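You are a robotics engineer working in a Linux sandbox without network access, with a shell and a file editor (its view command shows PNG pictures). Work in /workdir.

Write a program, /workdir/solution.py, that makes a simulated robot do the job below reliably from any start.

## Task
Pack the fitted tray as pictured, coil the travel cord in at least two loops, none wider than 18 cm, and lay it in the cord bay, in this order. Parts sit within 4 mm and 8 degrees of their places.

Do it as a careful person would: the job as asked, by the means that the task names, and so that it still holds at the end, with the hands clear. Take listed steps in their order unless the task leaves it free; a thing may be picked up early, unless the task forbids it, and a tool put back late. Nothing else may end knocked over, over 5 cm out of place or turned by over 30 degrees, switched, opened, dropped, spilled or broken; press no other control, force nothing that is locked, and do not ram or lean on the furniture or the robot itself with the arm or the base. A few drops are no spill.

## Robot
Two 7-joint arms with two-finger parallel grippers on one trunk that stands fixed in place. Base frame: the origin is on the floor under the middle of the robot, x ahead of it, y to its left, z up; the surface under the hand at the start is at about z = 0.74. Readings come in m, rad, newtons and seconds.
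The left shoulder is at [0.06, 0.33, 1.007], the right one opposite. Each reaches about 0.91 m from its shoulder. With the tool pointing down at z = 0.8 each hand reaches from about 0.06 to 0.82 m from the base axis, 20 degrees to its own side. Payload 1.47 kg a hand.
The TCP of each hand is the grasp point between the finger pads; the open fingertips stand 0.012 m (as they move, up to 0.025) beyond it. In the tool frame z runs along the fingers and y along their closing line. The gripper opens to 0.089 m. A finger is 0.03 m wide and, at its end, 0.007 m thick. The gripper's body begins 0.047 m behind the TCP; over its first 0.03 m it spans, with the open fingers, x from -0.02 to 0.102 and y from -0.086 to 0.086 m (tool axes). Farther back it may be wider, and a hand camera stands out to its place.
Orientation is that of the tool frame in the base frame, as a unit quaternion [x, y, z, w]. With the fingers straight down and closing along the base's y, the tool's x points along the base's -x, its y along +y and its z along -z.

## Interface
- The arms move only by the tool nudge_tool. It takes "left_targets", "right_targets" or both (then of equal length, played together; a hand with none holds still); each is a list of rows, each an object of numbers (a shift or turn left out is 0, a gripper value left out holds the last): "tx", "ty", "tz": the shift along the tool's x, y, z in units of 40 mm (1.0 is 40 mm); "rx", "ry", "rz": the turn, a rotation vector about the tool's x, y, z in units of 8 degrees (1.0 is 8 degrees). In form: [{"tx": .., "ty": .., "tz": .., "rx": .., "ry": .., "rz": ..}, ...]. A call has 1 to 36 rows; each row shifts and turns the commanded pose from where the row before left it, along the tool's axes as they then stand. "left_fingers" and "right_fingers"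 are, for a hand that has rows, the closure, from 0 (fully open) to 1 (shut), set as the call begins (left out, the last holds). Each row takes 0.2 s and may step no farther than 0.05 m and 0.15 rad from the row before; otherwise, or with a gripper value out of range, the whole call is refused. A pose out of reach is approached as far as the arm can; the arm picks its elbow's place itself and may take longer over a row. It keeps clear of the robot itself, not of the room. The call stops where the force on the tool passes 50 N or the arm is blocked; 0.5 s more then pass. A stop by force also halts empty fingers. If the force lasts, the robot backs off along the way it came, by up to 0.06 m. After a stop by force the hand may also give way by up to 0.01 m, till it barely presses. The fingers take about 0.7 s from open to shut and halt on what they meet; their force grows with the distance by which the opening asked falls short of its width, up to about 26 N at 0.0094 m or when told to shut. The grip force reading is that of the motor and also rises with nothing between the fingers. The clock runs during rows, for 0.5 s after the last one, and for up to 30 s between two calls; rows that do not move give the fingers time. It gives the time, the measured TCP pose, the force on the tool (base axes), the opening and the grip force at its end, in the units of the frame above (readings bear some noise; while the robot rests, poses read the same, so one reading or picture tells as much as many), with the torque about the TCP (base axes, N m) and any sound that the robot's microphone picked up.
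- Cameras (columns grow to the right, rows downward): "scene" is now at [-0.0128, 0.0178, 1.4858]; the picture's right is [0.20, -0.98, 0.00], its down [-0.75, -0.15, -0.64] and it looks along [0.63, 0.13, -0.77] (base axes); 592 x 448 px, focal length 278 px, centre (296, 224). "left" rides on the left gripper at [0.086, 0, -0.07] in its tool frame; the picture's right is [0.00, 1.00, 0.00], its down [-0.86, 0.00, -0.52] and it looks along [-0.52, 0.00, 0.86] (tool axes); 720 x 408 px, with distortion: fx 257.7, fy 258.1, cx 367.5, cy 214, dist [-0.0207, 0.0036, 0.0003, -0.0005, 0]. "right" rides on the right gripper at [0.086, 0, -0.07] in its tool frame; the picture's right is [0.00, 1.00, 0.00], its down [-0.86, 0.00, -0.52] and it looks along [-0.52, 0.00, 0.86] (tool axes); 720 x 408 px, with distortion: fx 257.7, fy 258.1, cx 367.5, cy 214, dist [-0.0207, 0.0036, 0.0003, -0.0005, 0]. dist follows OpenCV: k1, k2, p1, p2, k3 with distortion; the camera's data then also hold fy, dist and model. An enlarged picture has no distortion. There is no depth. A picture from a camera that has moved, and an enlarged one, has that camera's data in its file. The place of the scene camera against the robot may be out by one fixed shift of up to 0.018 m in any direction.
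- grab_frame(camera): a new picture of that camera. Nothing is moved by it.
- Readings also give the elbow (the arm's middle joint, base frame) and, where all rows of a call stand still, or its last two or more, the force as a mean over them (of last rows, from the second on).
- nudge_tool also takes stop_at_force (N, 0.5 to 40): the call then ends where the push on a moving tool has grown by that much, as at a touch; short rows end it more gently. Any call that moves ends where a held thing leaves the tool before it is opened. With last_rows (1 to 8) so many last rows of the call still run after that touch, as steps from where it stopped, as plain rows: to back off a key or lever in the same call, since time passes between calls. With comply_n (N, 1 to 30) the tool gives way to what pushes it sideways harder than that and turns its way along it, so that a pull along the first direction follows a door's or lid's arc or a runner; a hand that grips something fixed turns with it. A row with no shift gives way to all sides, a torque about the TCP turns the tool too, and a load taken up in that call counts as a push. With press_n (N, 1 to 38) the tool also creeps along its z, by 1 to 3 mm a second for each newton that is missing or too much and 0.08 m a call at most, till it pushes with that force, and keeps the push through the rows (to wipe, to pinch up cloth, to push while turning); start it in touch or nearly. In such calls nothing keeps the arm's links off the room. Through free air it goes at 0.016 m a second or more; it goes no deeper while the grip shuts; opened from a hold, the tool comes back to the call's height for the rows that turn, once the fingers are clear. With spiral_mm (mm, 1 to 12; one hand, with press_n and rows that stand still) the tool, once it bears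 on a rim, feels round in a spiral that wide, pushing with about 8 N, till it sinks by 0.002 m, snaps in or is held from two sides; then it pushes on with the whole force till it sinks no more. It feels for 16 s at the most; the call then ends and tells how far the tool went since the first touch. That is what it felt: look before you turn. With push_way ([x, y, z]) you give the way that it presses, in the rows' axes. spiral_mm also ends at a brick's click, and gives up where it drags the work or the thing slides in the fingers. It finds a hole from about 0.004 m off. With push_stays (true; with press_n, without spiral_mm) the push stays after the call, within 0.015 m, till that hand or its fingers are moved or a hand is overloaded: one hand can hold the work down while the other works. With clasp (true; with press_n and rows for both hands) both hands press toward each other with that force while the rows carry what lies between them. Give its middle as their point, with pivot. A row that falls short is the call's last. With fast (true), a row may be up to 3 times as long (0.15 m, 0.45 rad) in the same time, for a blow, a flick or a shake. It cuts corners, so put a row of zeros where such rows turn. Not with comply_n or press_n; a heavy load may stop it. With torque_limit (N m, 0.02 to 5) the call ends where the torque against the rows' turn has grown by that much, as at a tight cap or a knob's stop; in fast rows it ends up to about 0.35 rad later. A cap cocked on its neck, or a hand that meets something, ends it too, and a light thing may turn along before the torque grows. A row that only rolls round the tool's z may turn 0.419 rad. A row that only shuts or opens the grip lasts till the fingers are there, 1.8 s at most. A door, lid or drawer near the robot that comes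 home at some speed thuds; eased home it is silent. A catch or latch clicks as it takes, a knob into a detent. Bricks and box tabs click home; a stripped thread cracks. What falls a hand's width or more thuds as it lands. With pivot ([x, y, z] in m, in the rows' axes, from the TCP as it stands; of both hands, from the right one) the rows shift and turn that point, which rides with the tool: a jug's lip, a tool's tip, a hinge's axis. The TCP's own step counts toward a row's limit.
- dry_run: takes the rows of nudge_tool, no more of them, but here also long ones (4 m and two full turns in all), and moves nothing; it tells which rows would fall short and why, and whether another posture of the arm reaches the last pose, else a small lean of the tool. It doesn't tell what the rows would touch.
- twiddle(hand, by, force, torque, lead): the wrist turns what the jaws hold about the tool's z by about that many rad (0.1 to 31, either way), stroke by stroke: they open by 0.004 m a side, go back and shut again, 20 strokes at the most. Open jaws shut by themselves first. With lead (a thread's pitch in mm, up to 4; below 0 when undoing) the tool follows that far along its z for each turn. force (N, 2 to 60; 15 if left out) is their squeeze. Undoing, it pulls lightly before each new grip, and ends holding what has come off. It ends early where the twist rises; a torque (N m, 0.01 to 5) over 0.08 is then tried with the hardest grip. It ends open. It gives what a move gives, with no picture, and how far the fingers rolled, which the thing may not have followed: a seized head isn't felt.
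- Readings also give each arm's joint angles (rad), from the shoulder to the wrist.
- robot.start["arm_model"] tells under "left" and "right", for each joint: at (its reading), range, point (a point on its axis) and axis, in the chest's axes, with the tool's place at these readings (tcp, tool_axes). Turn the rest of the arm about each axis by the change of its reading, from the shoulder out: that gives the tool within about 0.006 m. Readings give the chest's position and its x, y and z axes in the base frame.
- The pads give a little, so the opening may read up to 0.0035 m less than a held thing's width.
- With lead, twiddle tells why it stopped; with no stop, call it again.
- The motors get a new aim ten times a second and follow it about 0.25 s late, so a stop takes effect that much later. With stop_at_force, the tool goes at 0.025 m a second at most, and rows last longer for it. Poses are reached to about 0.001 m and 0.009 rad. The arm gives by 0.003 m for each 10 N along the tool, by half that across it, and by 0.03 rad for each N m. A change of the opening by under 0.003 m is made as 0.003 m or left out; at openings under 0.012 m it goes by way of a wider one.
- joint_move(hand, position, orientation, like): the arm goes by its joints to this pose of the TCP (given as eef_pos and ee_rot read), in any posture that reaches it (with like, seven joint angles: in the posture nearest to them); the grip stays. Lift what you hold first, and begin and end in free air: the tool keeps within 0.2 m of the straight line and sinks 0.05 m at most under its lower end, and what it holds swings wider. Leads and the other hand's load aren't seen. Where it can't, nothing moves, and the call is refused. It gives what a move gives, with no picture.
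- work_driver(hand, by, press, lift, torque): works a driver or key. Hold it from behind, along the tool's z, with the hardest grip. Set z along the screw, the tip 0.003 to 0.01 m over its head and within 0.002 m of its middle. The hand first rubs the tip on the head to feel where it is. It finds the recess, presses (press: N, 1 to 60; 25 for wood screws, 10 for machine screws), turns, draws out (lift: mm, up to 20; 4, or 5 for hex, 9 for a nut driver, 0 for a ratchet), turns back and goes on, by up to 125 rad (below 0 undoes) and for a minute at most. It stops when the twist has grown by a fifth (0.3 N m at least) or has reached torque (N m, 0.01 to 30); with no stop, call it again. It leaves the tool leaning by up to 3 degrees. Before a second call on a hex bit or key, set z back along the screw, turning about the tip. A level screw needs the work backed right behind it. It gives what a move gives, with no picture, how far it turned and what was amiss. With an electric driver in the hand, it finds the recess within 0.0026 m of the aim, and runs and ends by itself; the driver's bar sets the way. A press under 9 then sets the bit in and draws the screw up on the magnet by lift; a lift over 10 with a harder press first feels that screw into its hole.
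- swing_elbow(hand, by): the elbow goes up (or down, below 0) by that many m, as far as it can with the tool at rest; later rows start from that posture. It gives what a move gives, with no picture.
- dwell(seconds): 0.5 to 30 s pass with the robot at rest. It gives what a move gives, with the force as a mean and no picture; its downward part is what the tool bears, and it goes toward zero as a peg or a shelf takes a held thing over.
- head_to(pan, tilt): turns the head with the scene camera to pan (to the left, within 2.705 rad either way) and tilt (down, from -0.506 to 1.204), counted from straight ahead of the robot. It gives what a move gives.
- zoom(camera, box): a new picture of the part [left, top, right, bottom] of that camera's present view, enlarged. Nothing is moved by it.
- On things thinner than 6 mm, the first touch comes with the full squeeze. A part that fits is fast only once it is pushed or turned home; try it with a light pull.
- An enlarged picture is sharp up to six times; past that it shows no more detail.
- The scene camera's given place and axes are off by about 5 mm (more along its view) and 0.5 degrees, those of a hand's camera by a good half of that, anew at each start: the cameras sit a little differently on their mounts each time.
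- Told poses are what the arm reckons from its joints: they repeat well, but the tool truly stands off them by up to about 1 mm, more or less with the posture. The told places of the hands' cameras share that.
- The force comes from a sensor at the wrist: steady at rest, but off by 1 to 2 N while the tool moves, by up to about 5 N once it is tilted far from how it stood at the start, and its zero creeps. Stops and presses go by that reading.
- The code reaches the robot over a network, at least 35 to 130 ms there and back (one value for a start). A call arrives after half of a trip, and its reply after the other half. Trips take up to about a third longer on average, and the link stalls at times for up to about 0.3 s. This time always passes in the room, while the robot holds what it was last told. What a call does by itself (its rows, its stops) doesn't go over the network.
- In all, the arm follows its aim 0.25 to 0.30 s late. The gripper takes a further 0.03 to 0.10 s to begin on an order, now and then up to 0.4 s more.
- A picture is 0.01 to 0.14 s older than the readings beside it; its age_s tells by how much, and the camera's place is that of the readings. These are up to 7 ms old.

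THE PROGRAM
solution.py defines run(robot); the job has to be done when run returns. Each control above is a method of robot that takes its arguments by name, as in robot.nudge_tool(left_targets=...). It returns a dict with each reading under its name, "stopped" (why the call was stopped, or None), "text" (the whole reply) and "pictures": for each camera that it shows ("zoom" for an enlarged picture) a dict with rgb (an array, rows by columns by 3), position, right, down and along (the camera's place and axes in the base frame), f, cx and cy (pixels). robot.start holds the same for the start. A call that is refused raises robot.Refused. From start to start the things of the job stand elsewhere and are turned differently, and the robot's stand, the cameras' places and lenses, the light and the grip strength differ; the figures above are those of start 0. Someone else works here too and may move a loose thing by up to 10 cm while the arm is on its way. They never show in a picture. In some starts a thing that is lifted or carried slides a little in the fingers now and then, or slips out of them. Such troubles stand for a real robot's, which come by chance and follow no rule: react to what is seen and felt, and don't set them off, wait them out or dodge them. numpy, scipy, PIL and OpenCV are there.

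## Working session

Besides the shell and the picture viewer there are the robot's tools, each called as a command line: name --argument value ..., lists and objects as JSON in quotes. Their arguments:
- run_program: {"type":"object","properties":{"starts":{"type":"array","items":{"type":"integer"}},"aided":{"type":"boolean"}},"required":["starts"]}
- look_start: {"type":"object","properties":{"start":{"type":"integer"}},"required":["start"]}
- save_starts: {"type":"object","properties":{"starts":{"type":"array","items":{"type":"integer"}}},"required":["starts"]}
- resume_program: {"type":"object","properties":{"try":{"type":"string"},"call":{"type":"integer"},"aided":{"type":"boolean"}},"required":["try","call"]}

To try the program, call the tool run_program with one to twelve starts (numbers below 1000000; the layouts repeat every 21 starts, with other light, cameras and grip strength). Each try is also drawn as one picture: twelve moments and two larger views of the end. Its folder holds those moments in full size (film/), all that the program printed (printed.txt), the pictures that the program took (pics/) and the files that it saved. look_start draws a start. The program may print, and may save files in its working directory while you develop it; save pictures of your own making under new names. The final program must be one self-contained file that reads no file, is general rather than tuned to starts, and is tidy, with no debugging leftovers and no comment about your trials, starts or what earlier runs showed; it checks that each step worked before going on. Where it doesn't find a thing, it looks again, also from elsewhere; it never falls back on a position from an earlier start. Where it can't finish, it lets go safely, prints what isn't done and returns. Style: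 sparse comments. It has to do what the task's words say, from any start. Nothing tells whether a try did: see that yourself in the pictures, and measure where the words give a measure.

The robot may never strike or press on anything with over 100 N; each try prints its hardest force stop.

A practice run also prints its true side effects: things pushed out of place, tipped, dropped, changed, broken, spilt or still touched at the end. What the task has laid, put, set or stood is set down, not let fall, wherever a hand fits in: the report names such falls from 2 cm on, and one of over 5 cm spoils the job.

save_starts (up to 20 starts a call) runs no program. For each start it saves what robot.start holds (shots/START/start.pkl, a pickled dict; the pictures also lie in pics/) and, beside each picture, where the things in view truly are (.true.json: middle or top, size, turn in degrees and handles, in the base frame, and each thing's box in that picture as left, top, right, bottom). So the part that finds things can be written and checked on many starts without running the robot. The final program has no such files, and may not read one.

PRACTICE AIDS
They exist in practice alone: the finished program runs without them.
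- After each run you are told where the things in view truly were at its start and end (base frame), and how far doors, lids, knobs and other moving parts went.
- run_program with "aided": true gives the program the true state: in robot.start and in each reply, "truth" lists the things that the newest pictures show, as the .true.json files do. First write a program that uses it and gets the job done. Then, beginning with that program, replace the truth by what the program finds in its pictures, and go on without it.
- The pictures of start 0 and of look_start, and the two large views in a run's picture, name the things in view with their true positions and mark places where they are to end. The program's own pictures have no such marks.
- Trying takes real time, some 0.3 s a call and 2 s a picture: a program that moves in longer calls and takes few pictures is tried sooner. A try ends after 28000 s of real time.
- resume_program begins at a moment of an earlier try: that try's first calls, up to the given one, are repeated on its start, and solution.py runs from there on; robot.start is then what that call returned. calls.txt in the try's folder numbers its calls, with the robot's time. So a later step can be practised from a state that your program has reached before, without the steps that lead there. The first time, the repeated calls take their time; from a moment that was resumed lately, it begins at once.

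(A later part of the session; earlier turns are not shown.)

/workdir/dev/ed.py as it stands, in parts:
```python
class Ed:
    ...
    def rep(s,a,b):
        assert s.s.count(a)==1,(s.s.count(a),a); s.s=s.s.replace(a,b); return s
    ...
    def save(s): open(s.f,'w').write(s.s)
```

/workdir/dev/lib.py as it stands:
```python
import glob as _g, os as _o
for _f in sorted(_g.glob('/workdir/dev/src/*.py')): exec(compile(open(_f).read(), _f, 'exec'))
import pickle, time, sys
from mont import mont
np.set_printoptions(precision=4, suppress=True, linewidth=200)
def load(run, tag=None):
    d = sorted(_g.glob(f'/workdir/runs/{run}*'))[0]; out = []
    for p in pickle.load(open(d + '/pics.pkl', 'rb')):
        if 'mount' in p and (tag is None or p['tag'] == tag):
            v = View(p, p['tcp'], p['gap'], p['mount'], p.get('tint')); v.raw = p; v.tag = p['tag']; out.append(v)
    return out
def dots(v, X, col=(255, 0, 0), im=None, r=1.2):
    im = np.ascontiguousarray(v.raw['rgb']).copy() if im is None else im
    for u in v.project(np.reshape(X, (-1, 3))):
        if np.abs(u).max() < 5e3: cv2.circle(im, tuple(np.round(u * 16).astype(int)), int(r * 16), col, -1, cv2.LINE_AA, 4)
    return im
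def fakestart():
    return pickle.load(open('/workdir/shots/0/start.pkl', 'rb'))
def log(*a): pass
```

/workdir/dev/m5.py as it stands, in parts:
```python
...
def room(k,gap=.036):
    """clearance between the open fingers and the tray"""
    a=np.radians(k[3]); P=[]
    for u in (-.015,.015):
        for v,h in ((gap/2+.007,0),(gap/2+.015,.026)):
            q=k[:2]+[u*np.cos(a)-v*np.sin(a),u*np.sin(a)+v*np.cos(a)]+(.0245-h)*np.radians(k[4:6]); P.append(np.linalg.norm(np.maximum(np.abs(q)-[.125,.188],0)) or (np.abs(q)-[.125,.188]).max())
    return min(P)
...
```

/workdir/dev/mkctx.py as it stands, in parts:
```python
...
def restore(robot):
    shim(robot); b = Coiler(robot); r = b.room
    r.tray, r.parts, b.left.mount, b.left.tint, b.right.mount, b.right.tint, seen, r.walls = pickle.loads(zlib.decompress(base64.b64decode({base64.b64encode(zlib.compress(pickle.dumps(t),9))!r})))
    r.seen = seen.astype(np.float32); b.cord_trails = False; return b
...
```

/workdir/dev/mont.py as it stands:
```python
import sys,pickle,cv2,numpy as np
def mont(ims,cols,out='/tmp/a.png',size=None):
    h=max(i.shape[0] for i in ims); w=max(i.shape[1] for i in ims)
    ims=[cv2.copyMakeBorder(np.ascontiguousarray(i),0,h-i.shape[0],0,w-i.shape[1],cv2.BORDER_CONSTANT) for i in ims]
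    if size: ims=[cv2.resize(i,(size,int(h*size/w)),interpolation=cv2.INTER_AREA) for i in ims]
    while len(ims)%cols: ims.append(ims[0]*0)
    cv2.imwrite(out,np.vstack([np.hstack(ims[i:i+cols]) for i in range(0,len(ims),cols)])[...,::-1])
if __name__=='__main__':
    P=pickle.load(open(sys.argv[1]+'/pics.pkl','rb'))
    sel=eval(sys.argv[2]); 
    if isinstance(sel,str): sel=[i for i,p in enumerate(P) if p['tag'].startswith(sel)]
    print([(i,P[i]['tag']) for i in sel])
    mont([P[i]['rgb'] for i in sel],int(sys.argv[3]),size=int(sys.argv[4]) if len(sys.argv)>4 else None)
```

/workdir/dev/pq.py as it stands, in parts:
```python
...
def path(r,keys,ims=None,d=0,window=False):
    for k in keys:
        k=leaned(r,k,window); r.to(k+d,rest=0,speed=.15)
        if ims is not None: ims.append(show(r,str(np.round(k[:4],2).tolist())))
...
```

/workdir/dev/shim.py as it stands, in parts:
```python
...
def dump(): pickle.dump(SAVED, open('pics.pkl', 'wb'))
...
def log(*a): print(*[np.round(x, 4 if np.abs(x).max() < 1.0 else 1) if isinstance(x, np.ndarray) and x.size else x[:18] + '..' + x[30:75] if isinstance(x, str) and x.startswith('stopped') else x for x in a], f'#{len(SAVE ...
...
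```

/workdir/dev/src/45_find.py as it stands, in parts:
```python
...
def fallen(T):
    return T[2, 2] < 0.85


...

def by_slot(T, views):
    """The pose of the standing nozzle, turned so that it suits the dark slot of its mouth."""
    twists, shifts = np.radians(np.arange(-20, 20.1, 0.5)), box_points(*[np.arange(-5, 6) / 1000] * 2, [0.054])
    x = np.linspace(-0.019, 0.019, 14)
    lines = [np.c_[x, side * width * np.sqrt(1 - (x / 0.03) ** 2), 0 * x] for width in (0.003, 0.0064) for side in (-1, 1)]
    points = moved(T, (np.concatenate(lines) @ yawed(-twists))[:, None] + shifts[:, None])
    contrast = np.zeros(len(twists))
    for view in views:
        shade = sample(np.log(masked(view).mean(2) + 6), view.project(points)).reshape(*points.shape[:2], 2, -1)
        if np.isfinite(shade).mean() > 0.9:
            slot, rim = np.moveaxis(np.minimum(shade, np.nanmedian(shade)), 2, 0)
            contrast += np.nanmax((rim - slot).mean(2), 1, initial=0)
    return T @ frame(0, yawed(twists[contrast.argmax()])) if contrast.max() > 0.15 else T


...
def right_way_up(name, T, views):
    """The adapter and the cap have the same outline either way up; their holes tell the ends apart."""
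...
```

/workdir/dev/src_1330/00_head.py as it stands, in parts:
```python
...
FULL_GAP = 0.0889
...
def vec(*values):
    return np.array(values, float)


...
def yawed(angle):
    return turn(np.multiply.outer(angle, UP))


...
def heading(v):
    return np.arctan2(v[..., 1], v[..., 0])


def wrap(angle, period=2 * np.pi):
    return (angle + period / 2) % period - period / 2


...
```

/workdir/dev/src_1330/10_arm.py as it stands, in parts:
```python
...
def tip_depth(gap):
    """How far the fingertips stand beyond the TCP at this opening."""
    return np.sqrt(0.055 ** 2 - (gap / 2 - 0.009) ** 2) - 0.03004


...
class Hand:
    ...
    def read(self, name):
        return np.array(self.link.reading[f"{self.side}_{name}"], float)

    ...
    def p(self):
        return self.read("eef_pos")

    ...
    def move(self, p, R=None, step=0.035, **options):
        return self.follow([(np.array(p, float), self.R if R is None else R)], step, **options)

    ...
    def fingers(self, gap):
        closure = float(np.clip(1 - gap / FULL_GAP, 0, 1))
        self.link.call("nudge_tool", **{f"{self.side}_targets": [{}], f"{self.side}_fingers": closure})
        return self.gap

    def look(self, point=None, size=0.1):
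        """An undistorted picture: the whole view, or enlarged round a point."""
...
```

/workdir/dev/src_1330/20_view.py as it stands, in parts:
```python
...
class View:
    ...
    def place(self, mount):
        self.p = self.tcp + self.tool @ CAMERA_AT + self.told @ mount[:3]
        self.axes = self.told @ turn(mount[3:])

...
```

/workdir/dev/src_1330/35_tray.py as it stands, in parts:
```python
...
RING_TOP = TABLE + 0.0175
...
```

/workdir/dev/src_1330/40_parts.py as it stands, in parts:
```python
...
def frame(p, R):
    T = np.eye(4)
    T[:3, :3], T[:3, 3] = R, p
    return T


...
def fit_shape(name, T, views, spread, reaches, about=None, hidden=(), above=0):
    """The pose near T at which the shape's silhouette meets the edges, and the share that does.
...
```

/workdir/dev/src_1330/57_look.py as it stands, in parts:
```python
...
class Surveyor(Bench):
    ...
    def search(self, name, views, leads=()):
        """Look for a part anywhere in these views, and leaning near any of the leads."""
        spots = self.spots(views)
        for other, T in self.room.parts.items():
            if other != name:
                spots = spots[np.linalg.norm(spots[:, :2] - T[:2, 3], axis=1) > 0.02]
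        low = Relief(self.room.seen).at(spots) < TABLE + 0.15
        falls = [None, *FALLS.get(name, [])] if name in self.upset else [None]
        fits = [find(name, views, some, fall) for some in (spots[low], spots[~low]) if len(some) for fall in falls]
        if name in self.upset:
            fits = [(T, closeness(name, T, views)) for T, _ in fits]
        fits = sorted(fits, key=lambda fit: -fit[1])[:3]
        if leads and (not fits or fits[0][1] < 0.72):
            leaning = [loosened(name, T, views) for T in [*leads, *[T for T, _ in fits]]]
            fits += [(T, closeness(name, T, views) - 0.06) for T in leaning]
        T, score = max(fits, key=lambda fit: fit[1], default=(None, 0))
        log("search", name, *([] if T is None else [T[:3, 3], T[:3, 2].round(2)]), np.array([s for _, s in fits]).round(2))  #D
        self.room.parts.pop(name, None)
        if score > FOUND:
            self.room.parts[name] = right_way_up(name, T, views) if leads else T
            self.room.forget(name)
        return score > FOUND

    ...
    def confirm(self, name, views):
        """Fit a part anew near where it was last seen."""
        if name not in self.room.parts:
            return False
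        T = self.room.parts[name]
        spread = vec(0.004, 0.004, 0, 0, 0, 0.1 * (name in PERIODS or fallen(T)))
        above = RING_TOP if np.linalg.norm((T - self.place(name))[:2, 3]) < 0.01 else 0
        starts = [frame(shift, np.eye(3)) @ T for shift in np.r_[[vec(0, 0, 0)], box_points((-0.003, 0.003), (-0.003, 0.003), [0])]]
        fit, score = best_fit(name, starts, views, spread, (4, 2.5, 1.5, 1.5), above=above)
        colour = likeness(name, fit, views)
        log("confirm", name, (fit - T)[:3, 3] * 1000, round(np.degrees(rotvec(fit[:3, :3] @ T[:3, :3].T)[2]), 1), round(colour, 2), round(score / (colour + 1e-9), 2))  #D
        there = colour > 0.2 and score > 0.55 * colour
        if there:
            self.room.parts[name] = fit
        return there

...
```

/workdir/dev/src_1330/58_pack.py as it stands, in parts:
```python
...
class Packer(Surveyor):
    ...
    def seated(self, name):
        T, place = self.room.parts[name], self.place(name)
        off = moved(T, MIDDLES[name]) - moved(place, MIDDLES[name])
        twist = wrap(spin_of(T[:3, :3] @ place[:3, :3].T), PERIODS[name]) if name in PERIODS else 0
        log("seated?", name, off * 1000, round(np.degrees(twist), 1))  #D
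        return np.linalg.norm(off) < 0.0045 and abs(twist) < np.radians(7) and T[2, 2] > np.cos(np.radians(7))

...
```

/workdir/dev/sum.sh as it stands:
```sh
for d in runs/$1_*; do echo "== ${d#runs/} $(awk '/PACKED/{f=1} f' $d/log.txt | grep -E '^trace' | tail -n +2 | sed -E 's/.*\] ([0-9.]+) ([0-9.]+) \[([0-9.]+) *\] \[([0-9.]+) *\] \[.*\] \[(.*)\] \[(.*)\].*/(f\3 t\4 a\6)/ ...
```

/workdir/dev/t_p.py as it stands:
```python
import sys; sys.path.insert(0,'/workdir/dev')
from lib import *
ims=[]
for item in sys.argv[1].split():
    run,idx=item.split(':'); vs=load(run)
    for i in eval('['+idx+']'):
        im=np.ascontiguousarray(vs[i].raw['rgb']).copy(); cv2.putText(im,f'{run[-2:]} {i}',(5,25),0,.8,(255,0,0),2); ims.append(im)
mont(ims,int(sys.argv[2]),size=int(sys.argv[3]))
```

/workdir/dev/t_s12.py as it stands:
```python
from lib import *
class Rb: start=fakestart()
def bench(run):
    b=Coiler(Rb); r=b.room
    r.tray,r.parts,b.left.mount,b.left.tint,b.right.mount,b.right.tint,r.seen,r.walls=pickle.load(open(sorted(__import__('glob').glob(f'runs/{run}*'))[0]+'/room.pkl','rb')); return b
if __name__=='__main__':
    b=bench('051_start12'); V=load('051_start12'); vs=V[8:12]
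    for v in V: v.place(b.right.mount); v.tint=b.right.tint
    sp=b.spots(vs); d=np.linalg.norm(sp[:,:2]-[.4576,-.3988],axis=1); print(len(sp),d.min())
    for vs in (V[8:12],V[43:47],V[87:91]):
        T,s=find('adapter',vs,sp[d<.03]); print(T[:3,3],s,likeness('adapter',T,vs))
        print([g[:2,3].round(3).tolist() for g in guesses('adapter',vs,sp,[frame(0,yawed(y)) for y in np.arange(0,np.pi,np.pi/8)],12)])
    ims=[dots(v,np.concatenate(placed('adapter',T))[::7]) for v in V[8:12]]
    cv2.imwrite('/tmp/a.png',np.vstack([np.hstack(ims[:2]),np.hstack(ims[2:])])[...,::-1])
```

```bash
cd /workdir && awk '/PACKED/{f=1} f' runs/059_start63/log.txt | cut -c1-190 | grep -v '^pinch' | tail -24; cat dev/src/40_parts.py | sed -n 45,109p
```

```text
stroke None [ -0.3  -0.2   0.8 244. ] [-0.7  0.2 -1.5] 0.2 [-0.3 -0.3  1.2  2.8  0.6  0.5 -0.7] 0.0264 #88
plug at [-0.3559 -0.2323  0.749 ] -124.0 0.6 #92
trace 0.67 0.52 end [-0.338  -0.2028  0.745 ] 234.0 236.0 [0.6249] [0.0679] [ 0.3405 -0.054   0.7429] [-118.3] [86.7] #92
touch 0.7408 #92
stroke None [ -0.2  -0.3   0.9 -85. ] [-0.0674 -0.0524 -0.3   ] 0.1 [ 0.1  0.3  0.3  1.9  3.  -0.9  2. ] 0.0048 #92
stroke None [ -0.2  -0.1   0.8 185. ] [ 0.1 -0.3 -1.2] 0.5 [ 0.4  0.2  0.4  2.3 -0.2  0.6  0.8] 0.0048 #92
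lower [-226.8  -84.2  785.   185.1] [[56, -25, 24], [27, -21, 31]] #94
stroke None [ -0.2  -0.1   0.8 185.1] [ 0.5 -1.1 -0.2] 0.1 [ 0.5  0.4  0.4  2.2 -0.2  0.6  0.9] 0.0048 #94
lower [-221.   -67.8  777.   185.1] [[34, 0, 23], [7, 1, 36]] #96
stroke None [ -0.2  -0.1   0.8 185.1] [0.1979 0.0884 0.3   ] 0.1 [ 0.5  0.4  0.3  2.1 -0.2  0.6  0.9] 0.0048 #96
straddle -0.053 0.012 #97
touch 0.7411 #98
stroke None [ -0.2  -0.1   0.8 200. ] [-0.5029 -0.1947  0.3496] 0.5 [ 0.6  0.4  0.3  2.  -0.4  0.9  0.8] 0.0076 #98
lead [26.9 21.6 42. ] 17 0.043 0.0076 426 #100
stroke None [ -0.1  -0.1   0.9 337. ] [0.1668 0.68   0.0564] 0.5 [ 0.1  0.4  0.6  1.9 -0.7  0.7 -1.6] 0.0072 #100
strays 0 #101
stroke None [ -0.1  -0.2   0.8 339. ] [-0.  -1.2  0.4] 0.2 [ 0.   0.7  0.6  1.8 -0.5  0.8 -1.9] 0.0068 #101
refit tray [-0.4201  0.5592 -0.021 ] 0.85 #106
coiled? 0.84 0.5 turns 2.26 [0.1737 0.167 ] z 0.769 0.798 [-0.0479 -0.1687  0.7497] out 0.041 75 #106
tuck [ 0.  -0.2  0.8  8.7] 0.026 [-0.047  -0.3234  0.3856] 0.004 #106
refit tray [ 0.1446 -0.0878 -0.039 ] 0.88 #110
coiled? 0.71 0.12 turns 1.99 [0.2226 0.1953] z 0.774 0.8 [-0.0857 -0.0095  0.7739] out 0.0244 79 #110
refit tray [0.0002 0.0433 0.2943] 0.83 #114
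coiled? 0.67 0.11 turns 1.8 [0.1558 0.2238] z 0.776 0.801 [-0.0387 -0.0933  0.7475] out 0.0253 61 #114


def hinged(point, spin):
    """A turn about an axis through the point."""
    return frame(point - turn(spin) @ point, turn(spin))


def placed(name, T):
    return [moved(T, piece) for piece in SHAPES[name]]


def outline(view, pieces, step):
    """Points that make up the silhouette of the pieces, and its outward normals in the picture."""
    hulls = []
    for piece in pieces:
        uv = view.project(piece)
        ring = cv2.convexHull(uv.astype(np.float32), returnPoints=False)[:, 0]
        ring = np.r_[ring, ring[0]]
        sides = np.diff(uv[ring], axis=0)
        normals = unit(sides)[:, ::-1] * [1, -1]
        hulls.append((piece[ring], np.r_[0, np.linalg.norm(sides, axis=1).cumsum()], normals,
                      (uv[ring[1:]] * normals).sum(1)))
    points, ways = [], []
    for corners, length, normals, _ in hulls:
        s = np.arange(step / 2, length[-1], max(step, length[-1] / 400))
        points.append(np.array([np.interp(s, length, c) for c in corners.T]).T)
        ways.append(normals[np.searchsorted(length, s) - 1])
    points, ways = np.concatenate(points), np.concatenate(ways)
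    beyond = view.project(points) + 0.6 * ways
    free = np.all([(beyond @ normals.T - level).max(1) > 0 for _, _, normals, level in hulls], 0)
    return points[free], ways[free]


def fit_shape(name, T, views, spread, reaches, about=None, hidden=(), above=0):
    """The pose near T at which the shape's silhouette meets the edges, and the share that does.

    spread: how far it may shift (m) and turn (rad) along the axes of the frame about; reaches in mm."""
    about = frame(T[:3, 3], np.eye(3)) if about is None else about
    free = np.flatnonzero(spread)
    images = [masked(view, hidden) for view in views]
    inside = np.linalg.solve(about, T)

    def pose(x):
        change = np.zeros(6)
        change[free] = x
        return about @ frame(change[:3], turn(change[3:])) @ inside

    def gather(x, reach):
        marks, now = [], pose(x)
        for view, image in zip(views, images):
            scale = view.scale(now[:3, 3]) / 1000
            points, normals = outline(view, placed(name, now), max(2.5, 2 * scale))
            seen = np.isfinite(sample(image, view.project(points))[:, 0]) & (points[:, 2] > above)
            if seen.sum() > 5:
                uv, normals = view.project(points[seen]), normals[seen]
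                offsets = find_edges(image, uv, normals, max(1.5, reach * scale))
                marks.append((view, moved(np.linalg.inv(now), points[seen]), uv + offsets[:, None] * normals,
                              normals / max(scale, 0.7)))
        return lambda y: np.concatenate([np.zeros(0)] + [
            ((view.project(moved(pose(y), points)) - uv) * normals).sum(1) for view, points, uv, normals in marks])

    x, share = settle(np.zeros(len(free)), np.array(spread)[free], gather, reaches)
    return pose(x), share
```

```bash
cd /workdir && python3 dev/t_p.py "059_start45:107,109,111,112,116,120,124,128 059_start63:97,99,100,101,102,103,106,107" 4 480
```

```text
(no output)
```

View /tmp/a.png

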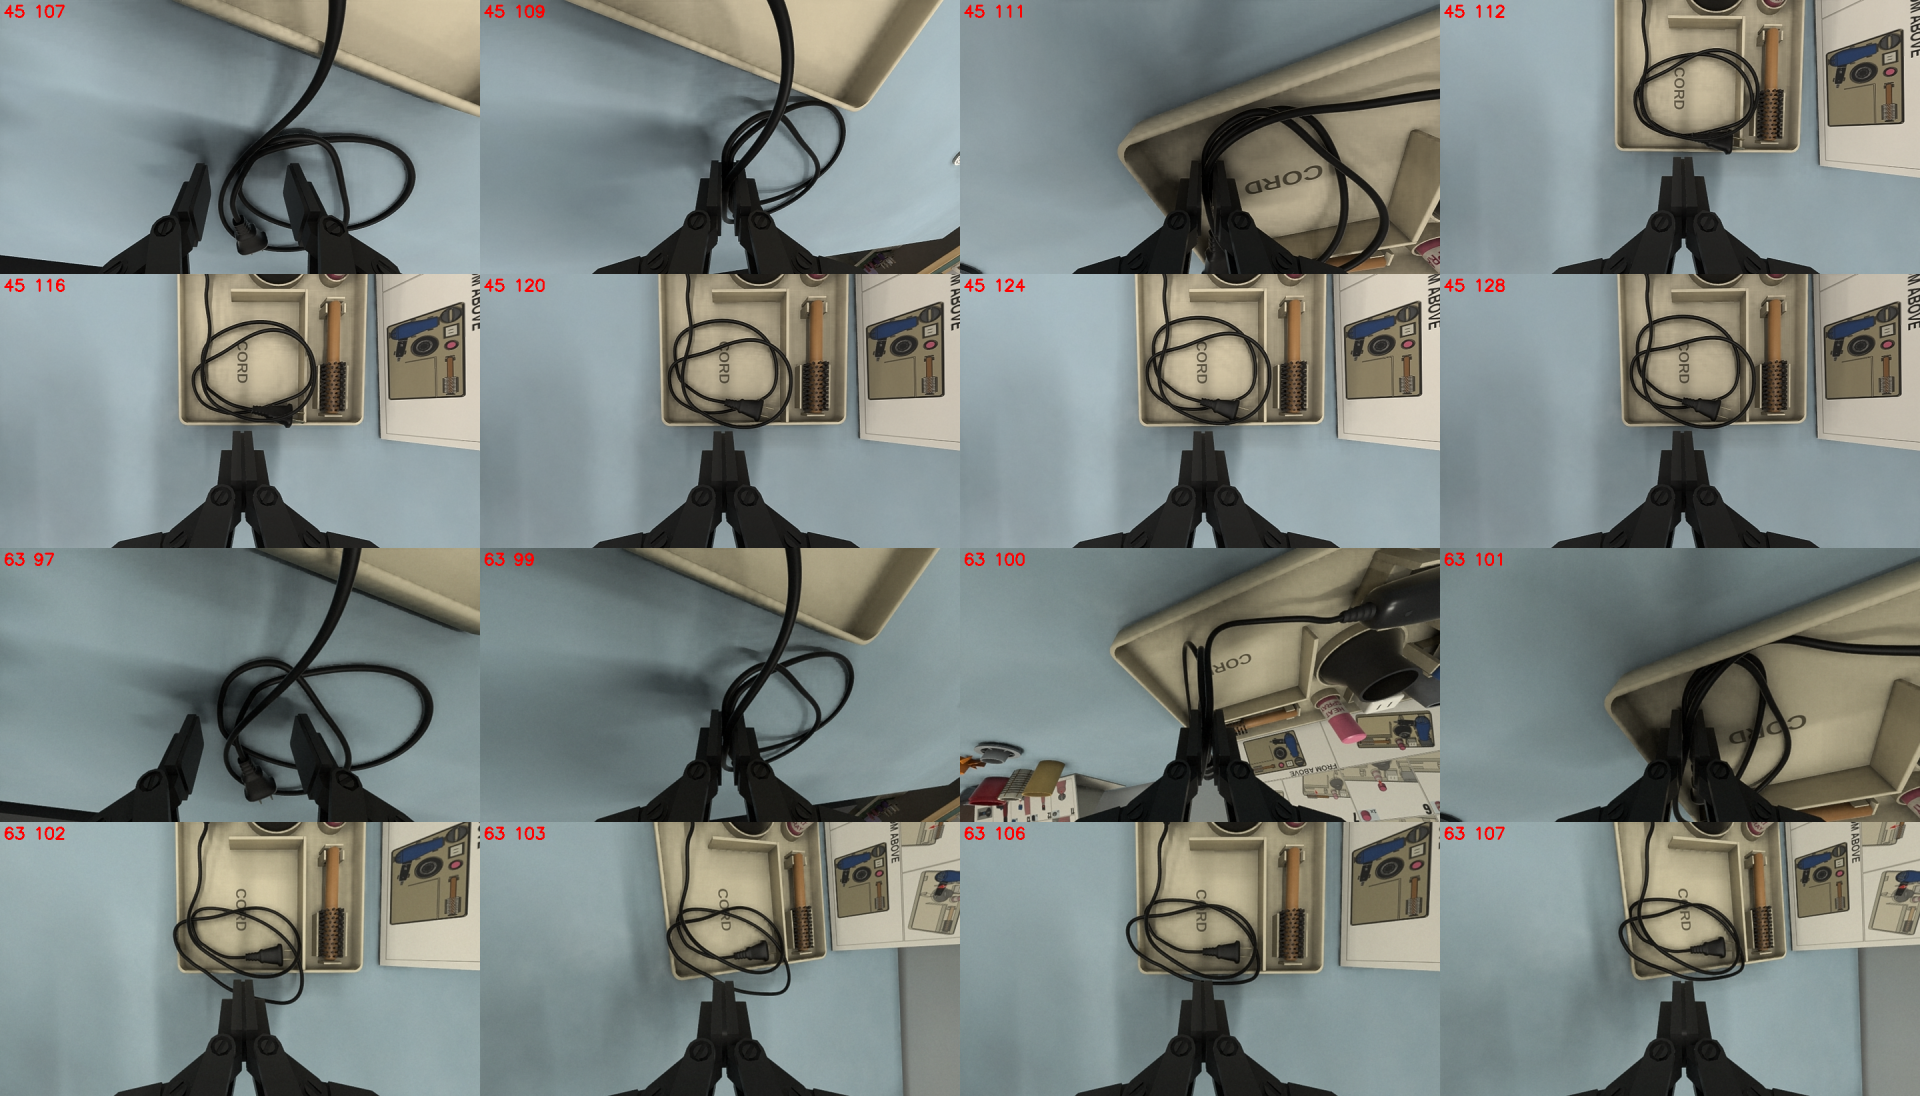

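```bash
cd /workdir && sh dev/sum.sh 057 2>&1 | cut -c1-330; ls runs | sed 's/_.*//' | uniq -c | tail -8; grep -n "fingers" runs/059_start45/calls.txt | tail -75 | head -24 | cut -c1-200
```

```text
== 057_start37 (f0.6309 t0.0579 a85.2) 
T404 47/22 T408 47/12 44/18 44/20 L s0 C[2.28 [0.1601 0.1413]] 
== 057_start40 (f0.6348 t0.0559 a91.9) 
T411 43/28 T414 43/27 L s0 C[2.29 [0.1499 0.1476]] 
== 057_start42 (f0.6229 t0.0539 a86.7) 
T404 44/27 T404 44/27 L s0 C[2.22 [0.1624 0.1474]] TUCK C[2.23 [0.1475 0.1616]] TUCK C[2.23 [0.1528 0.1597]] 
== 057_start43 (f0.6388 t0.0519 a87.7) 
T405 47/22 T404 81/7 76/9 81/18 81/9 59/22 76/19 56/22 67/7 47/23 L s0 C[2.19 [0.164 0.1588]] TUCK C[2.21 [0.1618 0.1591]] TUCK C[2.16 [0.1576 0.1695]] TUCK C[2.15 [0.1568 0.1661]] TUCK C[2.23 [0.1539 0.1622]] 
== 057_start44 (f0.6408 t0.0519 a88.7) (f0.6289 t0.0679 a88.9) (f0.3593 t0.2815 a10.9) trace 0.4 0.11 end [-0.1045  0.4999  0.7 
T403 49/18 49/22 T401 73/24 80/16 73/18 84/9 66/28 63/18 59/28 77/11 63/19 73/15 59/27 49/28 L TROUBLE the cord does not leave the dryer as it should 437 #112 TROUBLE the hand with the cord was stopped in row 25 (right hand): the force on the tool passed its limit at 50 N (the readings are from after the stop); the commanded pos
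== 057_start45 (f0.6209 t0.0459 a85.2) (f0.6289 t0.0539 a98.1) trace 0.54 0.0 end [-0.4869  0.0769  0.7 trace 0.69 0.45 end [-0.1947 -0.4005  0. 
T403 47/13 88/2 60/6 47/20 T405 68/17 76/10 84/15 80/12 68/21 80/20 68/20 76/12 76/21 80/10 68/20 80/16 L T406 47/14 47/17 84/2 64/7 68/20 68/21 64/21 80/16 60/20 76/7 72/20 80/7 L s2498 s3529 s2666 TROUBLE a loop will not follow into the bay 525 #124 TROUBLE the cord does not stay in a loop 689 #161 TROUBLE the cord does not st
== 057_start46 (f0.6408 t0.0519 a90.2) (f0.6348 t0.0599 a91.9) 
T405 47/21 T404 44/22 L s0 C[2.29 [0.1548 0.1418]] TUCK C[2.29 [0.1451 0.1564]] 
== 057_start48 (f0.6348 t0.0539 a86.7) 
T405 47/25 T402 45/26 L s0 C[2.26 [0.1573 0.1424]] TUCK C[2.29 [0.1479 0.1476]] 
== 057_start49 (f0.6328 t0.0539 a81.5) 
T404 47/27 T403 44/27 L s0 C[2.29 [0.1618 0.1413]] 
== 057_start50 (f0.6388 t0.0539 a86.7) 
T401 50/27 T437 T401 79/27 83/17 79/28 89/12 79/25 83/19 79/28 83/20 79/27 79/15 63/28 76/17 L s0 C[2.29 [0.1609 0.155] TUCK C[2.23 [0.1673 0.1604]] 
== 057_start51 (f0.6388 t0.0559 a82.6) 
T401 49/28 T407 56/4 43/27 L s0 C[2.31 [0.1616 0.1387]] 
== 057_start52 (f0.6189 t0.0519 a86.6) (f0.6328 t0.0639 a91.9) 
T403 47/27 T45 T406 80/9 76/16 76/23 84/15 80/27 84/18 80/28 88/12 80/21 88/15 80/24 84/18 L s0 C[2.25 [0.1561 0.159] 
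      1 052
      1 053
      1 054
     12 055
     12 056
     12 057
     10 058
     12 059
```

```bash
cd /workdir && cat dev/src/60_trace.py; python3 dev/t_p.py "$(for s in 20 45 54 55 61 63 64 65 66 67 68 69; do n=$(grep '^straddle' runs/059_start$s/log.txt | head -1 | sed 's/.*#//'); echo -n "059_start$s:$n "; done)" 4 480
```

```text
# ---------------------------------------------------------------- tracing the cord

CORD_LENGTH = 1.10
CORD_STEP = 0.01
UNSEEN = 0.45
# A search's breadth and grain, the usual bend, the price of height, the grey that counts as black,
# the worth of a broad black patch, and its box in the tray's frame.
Search = collections.namedtuple("Search", "beam grain curl weight dark patch box")
LOOSE = Search(1200, vec(2, 2, 3, 150, 150) / 1000, 0, 3.5, 0.36, UNSEEN, vec((-0.5, -0.9, 0), (0.3, 0.5, 0.79)))
LIFTED = LOOSE._replace(beam=2500, weight=0.2, box=vec((-0.5, -0.9, 0), (0.3, 0.5, 0.83)))
COILED = Search(3000, vec(2.5, 2.5, 5, 180, 300) / 1000, 0.15, 2.0, 0.3, 0.6, vec((-0.16, -0.22, 0), (0.065, 0.01, 0.8)))


def cord_evidence(view, search, hidden):
    """Per pixel: 1 on thin black lines, about a half where it cannot be told, else 0."""
    grey = view.rgb.mean(2)
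    width = view.f * 0.005 / max(view.p[2] - FLOOR, 0.1)
    ground = cv2.morphologyEx(grey, cv2.MORPH_CLOSE, disc(2.2 * width))
    black = np.clip(2 - grey / np.median(grey) / search.dark, 0, 1)
    thin = np.clip((0.85 - grey / (ground + 1)) / 0.45, 0, 1)
    evidence = black * np.maximum(thin, search.patch)
    evidence[view.gripper() | view.cover(hidden)] = UNSEEN
    return cv2.GaussianBlur(evidence.astype(np.float32), (0, 0), 0.25 * width)


def doubt(seen):
    return 3 * ((1 - seen) ** 2).mean(0)


def trace_cord(views, maps, root, way, tray, search, length):
    """The cord's middle line from its root on, by a beam search over all views; with its support."""
    beam = search.beam
    widths = [view.f * 0.0035 / (view.p[2] - FLOOR) for view in views]
    bends = np.array(list(itertools.product(np.arange(-4, 5) * 0.09, np.arange(-2, 3) * 0.11)))
    shifts = box_points(*[np.arange(-3, 4) * 0.002] * 3)
    paths = (root + shifts)[:, None]
    angles = np.tile([heading(way), np.arcsin(way[2])], (len(paths), 1))
    last, cost, support = np.zeros((len(paths), 2)), 2e4 * (shifts ** 2).sum(1), np.zeros((len(paths), 0))
    for n in range(int(round(length / CORD_STEP))):
        odd = bends - [search.curl * (n > 12), 0]
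        a = angles[:, None] + bends
        step = CORD_STEP * np.stack([np.cos(a[..., 0]) * np.cos(a[..., 1]),
                                     np.sin(a[..., 0]) * np.cos(a[..., 1]), np.sin(a[..., 1])], -1)
        ends = paths[:, -1, None] + step
        seen = np.array([sample(m, v.project(np.stack([ends, ends - step / 2])), UNSEEN).mean(0)
                         for m, v in zip(maps, views)])
        at = to_tray(tray, ends)
        height = at[..., 2] - np.where((np.abs(at[..., :2]) < TRAY_HALF).all(-1), FLOOR, TABLE) - 0.0025
        prior = (cost[:, None] + 2 * ((odd ** 2).sum(1) + ((bends - last[:, None]) ** 2).sum(-1))
                 + search.weight * np.abs(height) + 150 * np.maximum(-0.002 - height, 0)
                 + 100 * np.abs(at - np.clip(at, *search.box)).sum(-1))
        picks = np.argsort((prior + doubt(seen)).ravel())[:8 * beam]
        cells = np.c_[ends.reshape(-1, 3)[picks], a.reshape(-1, 2)[picks]] / search.grain
        picks = picks[np.sort(np.unique(cells.round() @ 1009.0 ** np.arange(5), return_index=True)[1])]
        i, j = np.unravel_index(picks[:3 * beam], prior.shape)
        seen = seen[:, i, j]
        if paths.shape[1] > 12:
            for k, view in enumerate(views):  # pixels that the path already explains count less
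                old, new = view.project(paths[:, :-10]), view.project(ends[i, j])[:, None]
                near = np.clip(((old[i] - new) ** 2).sum(-1).argmin(1), 1, old.shape[1] - 2)
                along, off = unit(old[i, near + 1] - old[i, near - 1]), new[:, 0] - old[i, near]
                off -= along * np.clip((off * along).sum(1), -2 * widths[k], 2 * widths[k])[:, None]
                seen[k] *= np.clip(np.linalg.norm(off, axis=1) / widths[k], 0.55, 1)
        total = prior[i, j] + doubt(seen)
        keep = np.argsort(total)[:beam]
        i, j, cost = i[keep], j[keep], total[keep]
        paths, angles, last = np.concatenate([paths[i], ends[i, j, None]], 1), a[i, j], bends[j]
        support = np.c_[support[i], seen.mean(0)[keep]]
    return paths[0], support[0]


def covered(views, points):
    """Which of these points lie behind something black in all views that show them."""
    marks = []
    for view in views:
        grey = view.rgb.mean(2)
        marks.append(sample(np.where(view.gripper(), np.nan, grey / np.median(grey)).astype(np.float32), view.project(points)))
    return ~(np.array(marks) > 0.45).any(0) & np.isfinite(marks).any(0)


def headings(cord):
    return np.degrees(np.unwrap(heading(np.gradient(cord, axis=0))))


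def loop_widths(cord):
    """The widths of the whole turns that the cord makes round its middle, counted back from its end."""
    angle = np.unwrap(heading(cord - cord[len(cord) // 5:].mean(0)))
    turns = np.abs(angle - angle[-1]) // (2 * np.pi)
    loops = [cord[turns == n, :2] for n in range(int(turns.max()))]
    return [np.linalg.norm(loop[:, None] - loop, axis=2).max() for loop in loops]
```

View /tmp/a.png

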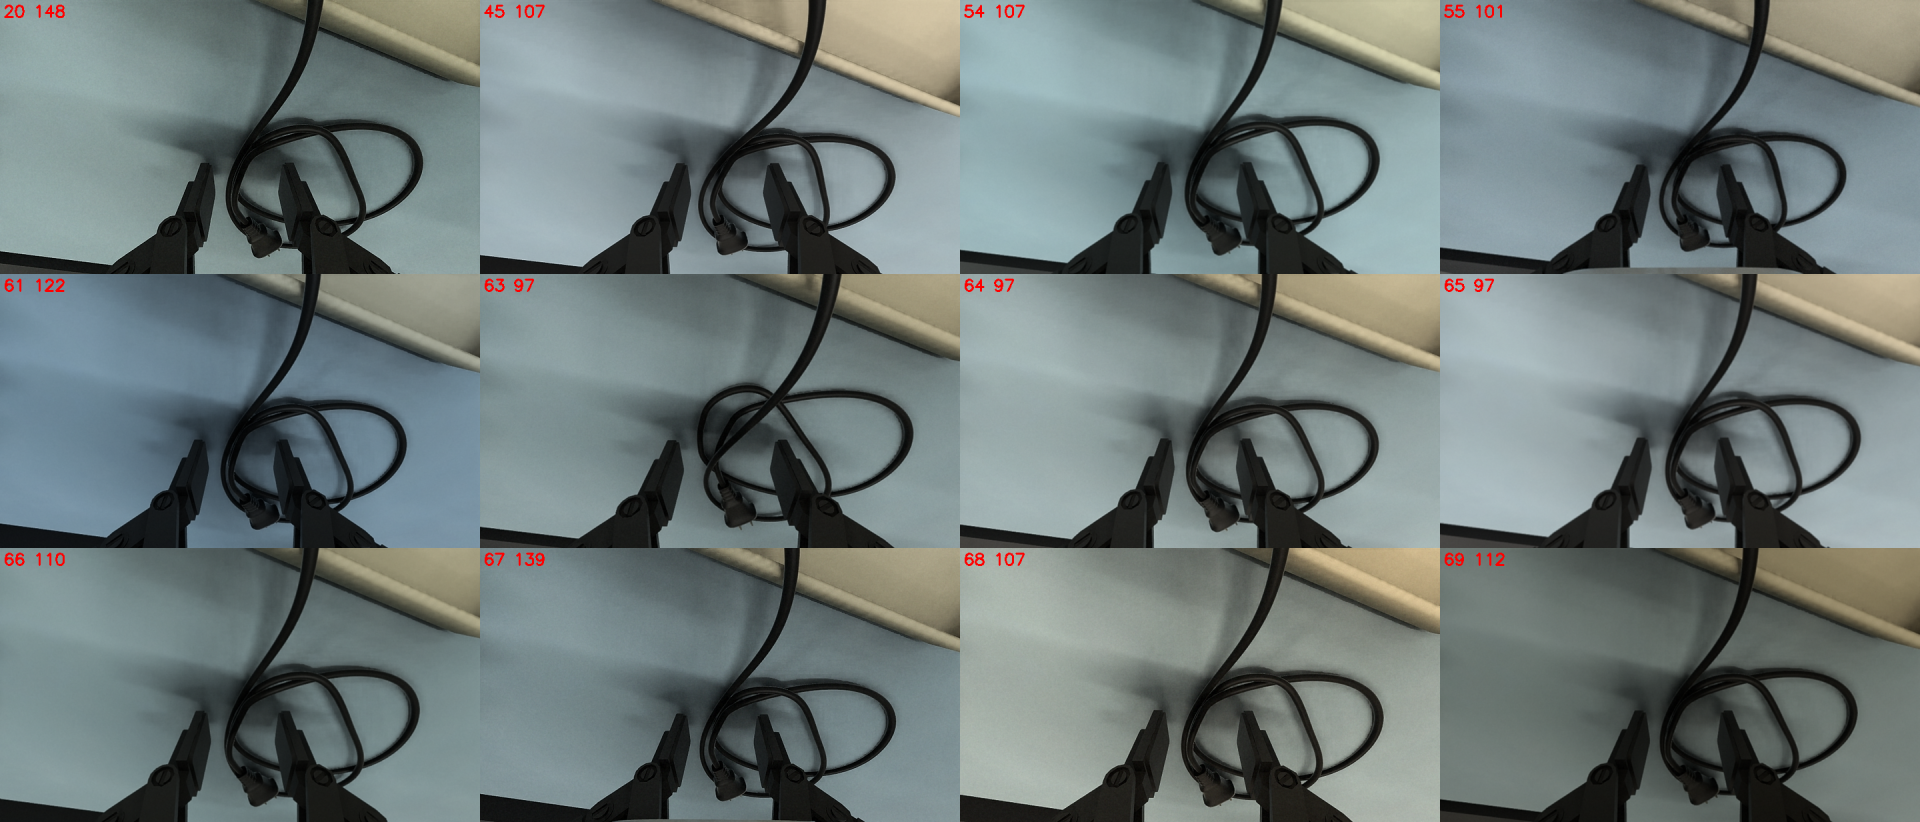

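```bash
cd /workdir && ls runs/059_start45; grep -n dwell runs/059_start45/calls.txt | head; sed -n 375,402p runs/059_start45/calls.txt | cut -c1-160; cat dev/mkctx.py; ls dev/ctx*
```

```text
calls.txt
film
film.png
log.txt
pics
pics.pkl
printed.txt
room.pkl
solution.py
trace_a0.npy
trace_c0.0095.npy
trace_z0.npy
trace_z1.npy
trace_z2.npy
trace_z3.npy
trace_z4.npy
402:402 766.5 s dwell
403:403 768.6 s dwell
404:404 770.7 s dwell
407:407 779.5 s dwell
408:408 781.6 s dwell
409:409 783.7 s dwell
375 718.0 s nudge_tool
376 719.1 s nudge_tool
377 720.1 s nudge_tool
378 722.2 s nudge_tool
379 723.2 s nudge_tool
380 724.7 s nudge_tool
381 725.5 s nudge_tool
382 727.6 s joint_move
383 727.7 s zoom
384 730.6 s joint_move
385 730.7 s zoom
386 734.1 s joint_move
387 734.2 s zoom
388 736.8 s joint_move
389 736.9 s zoom
390 748.0 s joint_move
391 749.5 s nudge_tool
392 751.1 s nudge_tool
393 754.2 s nudge_tool
394 755.8 s nudge_tool
395 757.1 s nudge_tool
396 758.5 s nudge_tool
397 759.9 s nudge_tool
398 761.3 s nudge_tool
399 762.1 s nudge_tool
400 763.5 s nudge_tool
401 764.4 s nudge_tool
402 766.5 s dwell
import sys,pickle,zlib,base64,numpy as np
d=sys.argv[1]; t=list(pickle.load(open(f'/workdir/runs/{d}/room.pkl','rb'))); t[6]=np.round(t[6],2).astype(np.float16)
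open(f'/workdir/dev/ctx_{d}.py','w').write(f'''import zlib, base64
def restore(robot):
    shim(robot); b = Coiler(robot); r = b.room
    r.tray, r.parts, b.left.mount, b.left.tint, b.right.mount, b.right.tint, seen, r.walls = pickle.loads(zlib.decompress(base64.b64decode({base64.b64encode(zlib.compress(pickle.dumps(t),9))!r})))
    r.seen = seen.astype(np.float32); b.cord_trails = False; return b
def snap(b, tag, box=(130, 150, 430, 377)): SAVED.append(dict(b.link.call('zoom', camera='scene', box=list(box))['pictures']['zoom'], tag=tag))
def leftwatch(b):
    t = b.room.tray * [1, 1, 0]; b.left.fingers(0); b.travel(b.left, *viewpoint(t + vec(-.175, .22, 1.1), t + vec(-.085, -.15, .8), -1.3))
def watchl(b, tag, size=.42):
    TAG[0] = tag; b.left.look(b.room.tray * [1, 1, 0] + vec(-.06, -.12, .8), size)
''')
open(f'/workdir/dev/ctx_{d}.py','a').write('''
def stereo(b, tag, size=.42, eyes=((-.30, .17, 1.05), (-.04, .30, 1.10))):
    t = b.room.tray * [1, 1, 0]; c = t + vec(-.07, -.11, .80); L = b.left; TAG[0] = tag
    P = []
    for e in eyes:
        e = t + e; R = aim(heading(e - c)); P.append((e - R @ CAMERA_AT, R))
    order = sorted(range(len(P)), key=lambda i: np.linalg.norm(P[i][0] - L.p)); n = len(SAVED)
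    for i in order:
        if np.linalg.norm(P[i][0] - L.p) > .01: b.travel(L, *P[i])
        L.look(c, size)
    SAVED[n:] = [SAVED[n + order.index(i)] for i in range(len(P))]
''')
dev/ctx018.py
dev/ctx_027_start2.py
dev/ctx_027_start3.py
dev/ctx_027_start5.py
dev/ctx_027_start7.py
dev/ctx_048_start10.py
dev/ctx_048_start11.py
dev/ctx_048_start8.py
dev/ctx_051_start15.py
dev/ctx_051_start22.py
```

```bash
cd /workdir && python3 - <<'E'
import sys; sys.path.insert(0,'dev')
from ed import Ed
e=Ed('57_look.py')
e.rep('''            self.room.parts[name] = right_way_up(name, T, views) if leads else T
''','''            self.room.parts[name] = by_slot(name, right_way_up(name, T, views) if leads else T, views)
''')
e.rep('''        if there:
            self.room.parts[name] = fit
''','''        if there:
            self.room.parts[name] = by_slot(name, fit, views)
''').save()
e=Ed('45_find.py')
e.rep('''def by_slot(T, views):
    """The pose of the standing nozzle, turned so that it suits the dark slot of its mouth."""
''','''def by_slot(name, T, views):
    """The standing nozzle's outline tells little of its turn; the dark slot of its mouth does."""
    if name != "nozzle" or fallen(T):
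        return T
''')
e.rep('''    return T @ frame(0, yawed(twists[contrast.argmax()])) if contrast.max() > 0.15 else T
''','''    log("slot", np.degrees(twists[contrast.argmax()]).round(1), contrast.max().round(2), len(views))  #D
    if contrast.max() < 0.15:
        return T
    return fit_shape(name, T @ frame(0, yawed(twists[contrast.argmax()])), views, vec(0.002, 0.002, 0, 0, 0, 0), (2, 1.5), above=RING_TOP)[0]
''').save()
Ed('58_pack.py').rep("abs(twist) < np.radians(7)","abs(twist) < np.radians(5.5)").save()
E
cat dev/t_nz2.py; grep -n "RING_TOP" dev/src/*.py | head -5; grep -h "seated?" runs/059_*/log.txt | awk '{n=$2; t=$(NF-1); if (t<0) t=-t; if (t<20 && t>3) print n, $(NF-1)}' | sort | uniq -c | head -30
python3 dev/mkctx.py 059_start45
cat > dev/e_pinch.py <<'E'
def run(robot):
    b=restore(robot); h=b.right; R=h.R; p=h.p; ground=p[2]-tip_depth(h.gap)
    def show(t): print(t, round(h.gap*1e4), h.read('gripper_force').round(1), round(float(h.read('wrist_force')[2]),1), end=' | ')
    def step(g): h.move(vec(*p[:2], ground + tip_depth(max(g, 0.005)) + 0.0002), R, right_fingers=1 - g / FULL_GAP); show(round(g*1e4))
    show('start')
    for g in [*np.arange(h.gap - 0.01, 0.011, -0.01), 0]: step(g)
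    h.fingers(0); show('again'); h.look()
    for d in (-.0035, -.001, .0005, .0032):
        if h.read('gripper_force')>17: break
        t=b.link.reading['time']; h.fingers(h.gap+d); show(f'd{d} {b.link.reading["time"]-t:.1f}s'); h.fingers(0); show('shut')
    h.look(); dump()
E
sh dev/mk.sh dev/ctx_059_start45.py dev/e_pinch.py
```

```text
import sys; sys.path.insert(0,'/workdir/dev')
from lib import *
from t_s12 import bench
import re
tr={45:(-115,-86),54:(-122,-90),55:(-118,-87),20:(-1,90),61:(-78,-91),63:(129,90),64:(81,89),65:(-99,-89),66:(-115,-90),67:(-30,-100),68:(-92,-90),69:(-130,-91)}
err=lambda T,y: round(float(wrap(np.degrees(heading(T[:3,0]))-y,180)),1)
for s,(y0,y1) in tr.items():
    run=f'059_start{s}'; b=bench(run); V=load(run); L=[l for l in open(f'runs/{run}/log.txt') if 'nozzle' in l]
    for v in V[8:12]: v.place(b.right.mount); v.tint=b.right.tint
    p=np.array(L[0].split('[')[1].split(']')[0].split(),float)
    out=[]
    T,_=find('nozzle',V[8:12],p+box_points(*[np.arange(-2,3)*.004]*2,[0])); t=time.time(); out+=['start',err(T,y0),err(by_slot(T,V[8:12]),y0),round(time.time()-t,2)]
    g=[i for i,l in enumerate(L) if l.startswith('gripped')][0]; k=int(L[g-1].split('#')[1]); out+=['pick',err(by_slot(T,V[k-1:k]),y0)]
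    C=[int(l.split('#')[1]) for l in L if l.startswith('seated')]; T=b.room.parts['nozzle']
    for k in C[-2:]:
        vs=V[k-2:k] if k<80 else V[k-5:k]
        out+=[k,err(T,y1),err(by_slot(T,vs),y1)]
    print(s,*out)
dev/src/35_tray.py:4:RING_TOP = TABLE + 0.0175
dev/src/35_tray.py:23:            line(middle - side, middle + side, RING_TOP, way)
dev/src/35_tray.py:30:            edges.append(np.c_[vec(x, y, RING_TOP) + radius * ways, -ways])
dev/src/35_tray.py:31:            edges.append(np.c_[vec(x, y, RING_TOP) + (radius + RING_WALL) * ways, ways])
dev/src/45_find.py:199:    return fit_shape(name, T @ frame(0, yawed(twists[contrast.argmax()])), views, vec(0.002, 0.002, 0, 0, 0, 0), (2, 1.5), above=RING_TOP)[0]
      1 adapter -11.2
      1 adapter -19.1
      1 adapter -5.1
      1 brush -14.8
      1 brush 14.8
      1 brush 4.6
      1 brush 8.5
      1 nozzle -10.2
      1 nozzle -9.1
      1 nozzle 12.1
      1 nozzle 3.4
      1 nozzle 3.8
      1 nozzle 4.0
      1 nozzle 4.2
      1 nozzle 7.2
```

```bash
cd /workdir && cat > dev/t_nz3.py <<'E'
import sys; sys.path.insert(0,'/workdir/dev')
from lib import *
from t_s12 import bench
tr={45:(-115,-86),54:(-122,-90),55:(-118,-87),20:(-1,90),61:(-78,-91),63:(129,90),64:(81,89),65:(-99,-89),66:(-115,-90),67:(-30,-100),68:(-92,-90),69:(-130,-91)}
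err=lambda T,y: round(float(wrap(np.degrees(heading(T[:3,0]))-y,180)),1)
for s,(y0,y1) in tr.items():
    run=f'059_start{s}'; b=bench(run); V=load(run); L=[l for l in open(f'runs/{run}/log.txt') if 'nozzle' in l]
    C=[int(l.split('#')[1]) for l in L if l.startswith('seated')]; T=b.room.parts['nozzle']; out=[]
    for k in C[-2:]:
        vs=V[k-2:k] if k<80 else V[k-5:k]
        b.room.parts['nozzle']=T; ok=b.confirm('nozzle',vs); F=b.room.parts['nozzle']
        out+=[k,ok,err(F,y1),((F-b.place('nozzle'))[:2,3]*1000).round(1),b.seated('nozzle')]
    print(s,*out)
E
python3 dev/t_nz3.py 2>&1 | tail -14
```

```text
45 25 False -0.5 [-2.8  3.1] True 30 True -1.0 [-3.9  2.4] False
54 35 True 0.2 [-0.1  0.5] True 121 True -0.3 [-2.5 -3.1] True
55 30 True 0.5 [-3.1  3.5] False 119 False -0.6 [-3.8 -1.7] True
20 35 True 0.7 [0.3 3. ] True 166 True -0.1 [0.6 0. ] True
61 35 True 1.1 [0.2 1.7] True 140 True 0.2 [1.5 0.7] True
63 30 False -0.9 [ 0.9 -0.7] True 35 True -0.4 [ 0.8 -0.9] True
64 35 True 0.7 [-0.5 -0.4] True 111 True 0.3 [ 1.5 -0.7] True
65 30 True -0.6 [0.4 2.2] True 112 True -1.4 [3.8 2.5] False
66 35 True -0.3 [-0.8  1.4] True 128 True -0.1 [0.2 0.7] True
67 35 True -0.4 [-2.4 -1.9] False 153 True 0.3 [2.4 1. ] False
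68 35 True -0.5 [ 2.6 -0.6] True 121 True -0.5 [ 1.1 -1. ] True
69 35 True 0.6 [0.6 1.7] True 126 True 0.1 [1.2 0.4] True
```

resume_program --try "059_start45" --call 393 --aided true

```text
start 45: the program ran to its end; ended at 769 s after 10 calls; force stops 0; side effects: ds cord is still touched; picture: runs/060_start45/film.png
truly, at the start (base frame, m): blue travel dryer middle [0.781, 0.403, 0.761], turned -92.0 degrees; diffuser bowl middle [0.731, -0.362, 0.768], turned 95.0 degrees; styling nozzle middle [0.595, -0.205, 0.767], turned -115.0 degrees; plug adapter middle [0.934, -0.312, 0.76], turned 179.0 degrees; heat spray middle [0.594, -0.291, 0.775], turned -167.0 degrees; round brush middle [0.814, -0.281, 0.755], turned -91.0 degrees; heat spray cap middle [0.565, -0.367, 0.752], turned 139.0 degrees; travel cord middle [0.561, 0.208, 0.743]; cord bay top [0.636, -0.038, 0.745], turned -90.0 degrees; travel dryer plug middle [0.515, -0.273, 0.748], turned -180.0 degrees; fitted tray middle [0.675, 0.06, 0.762], turned -90.0 degrees; lint filter middle [0.55, -0.49, 0.749], turned -90.0 degrees; motor carrier middle [0.65, -0.48, 0.752], turned -90.0 degrees
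truly, at the end (base frame, m): blue travel dryer middle [0.646, 0.144, 0.781], turned -89.0 degrees; diffuser bowl middle [0.687, 0.105, 0.773], turned 94.0 degrees; styling nozzle middle [0.766, 0.207, 0.772], turned -87.0 degrees; plug adapter middle [0.766, 0.142, 0.765], turned -91.0 degrees; heat spray middle [0.766, 0.084, 0.78], turned -112.0 degrees; round brush middle [0.762, -0.04, 0.761], turned -90.0 degrees; heat spray cap middle [0.766, 0.084, 0.807], turned 140.0 degrees; travel cord middle [0.446, -0.027, 0.749]; cord bay top [0.635, -0.041, 0.745], turned -90.0 degrees; travel dryer plug middle [0.378, -0.199, 0.749], turned -180.0 degrees; fitted tray middle [0.675, 0.057, 0.762], turned -90.0 degrees; lint filter middle [0.55, -0.49, 0.749], turned -90.0 degrees
start 724 0.4 0.3 | 624 624 0.5 0.5 | 524 524 0.1 -0.2 | 424 423 0.2 0.7 | 324 324 0.2 -0.3 | 224 228 0.7 0.5 | 124 120 2.0 -0.2 | 0 48 21.1 2.8 | again 48 20.9 2.8 |
```

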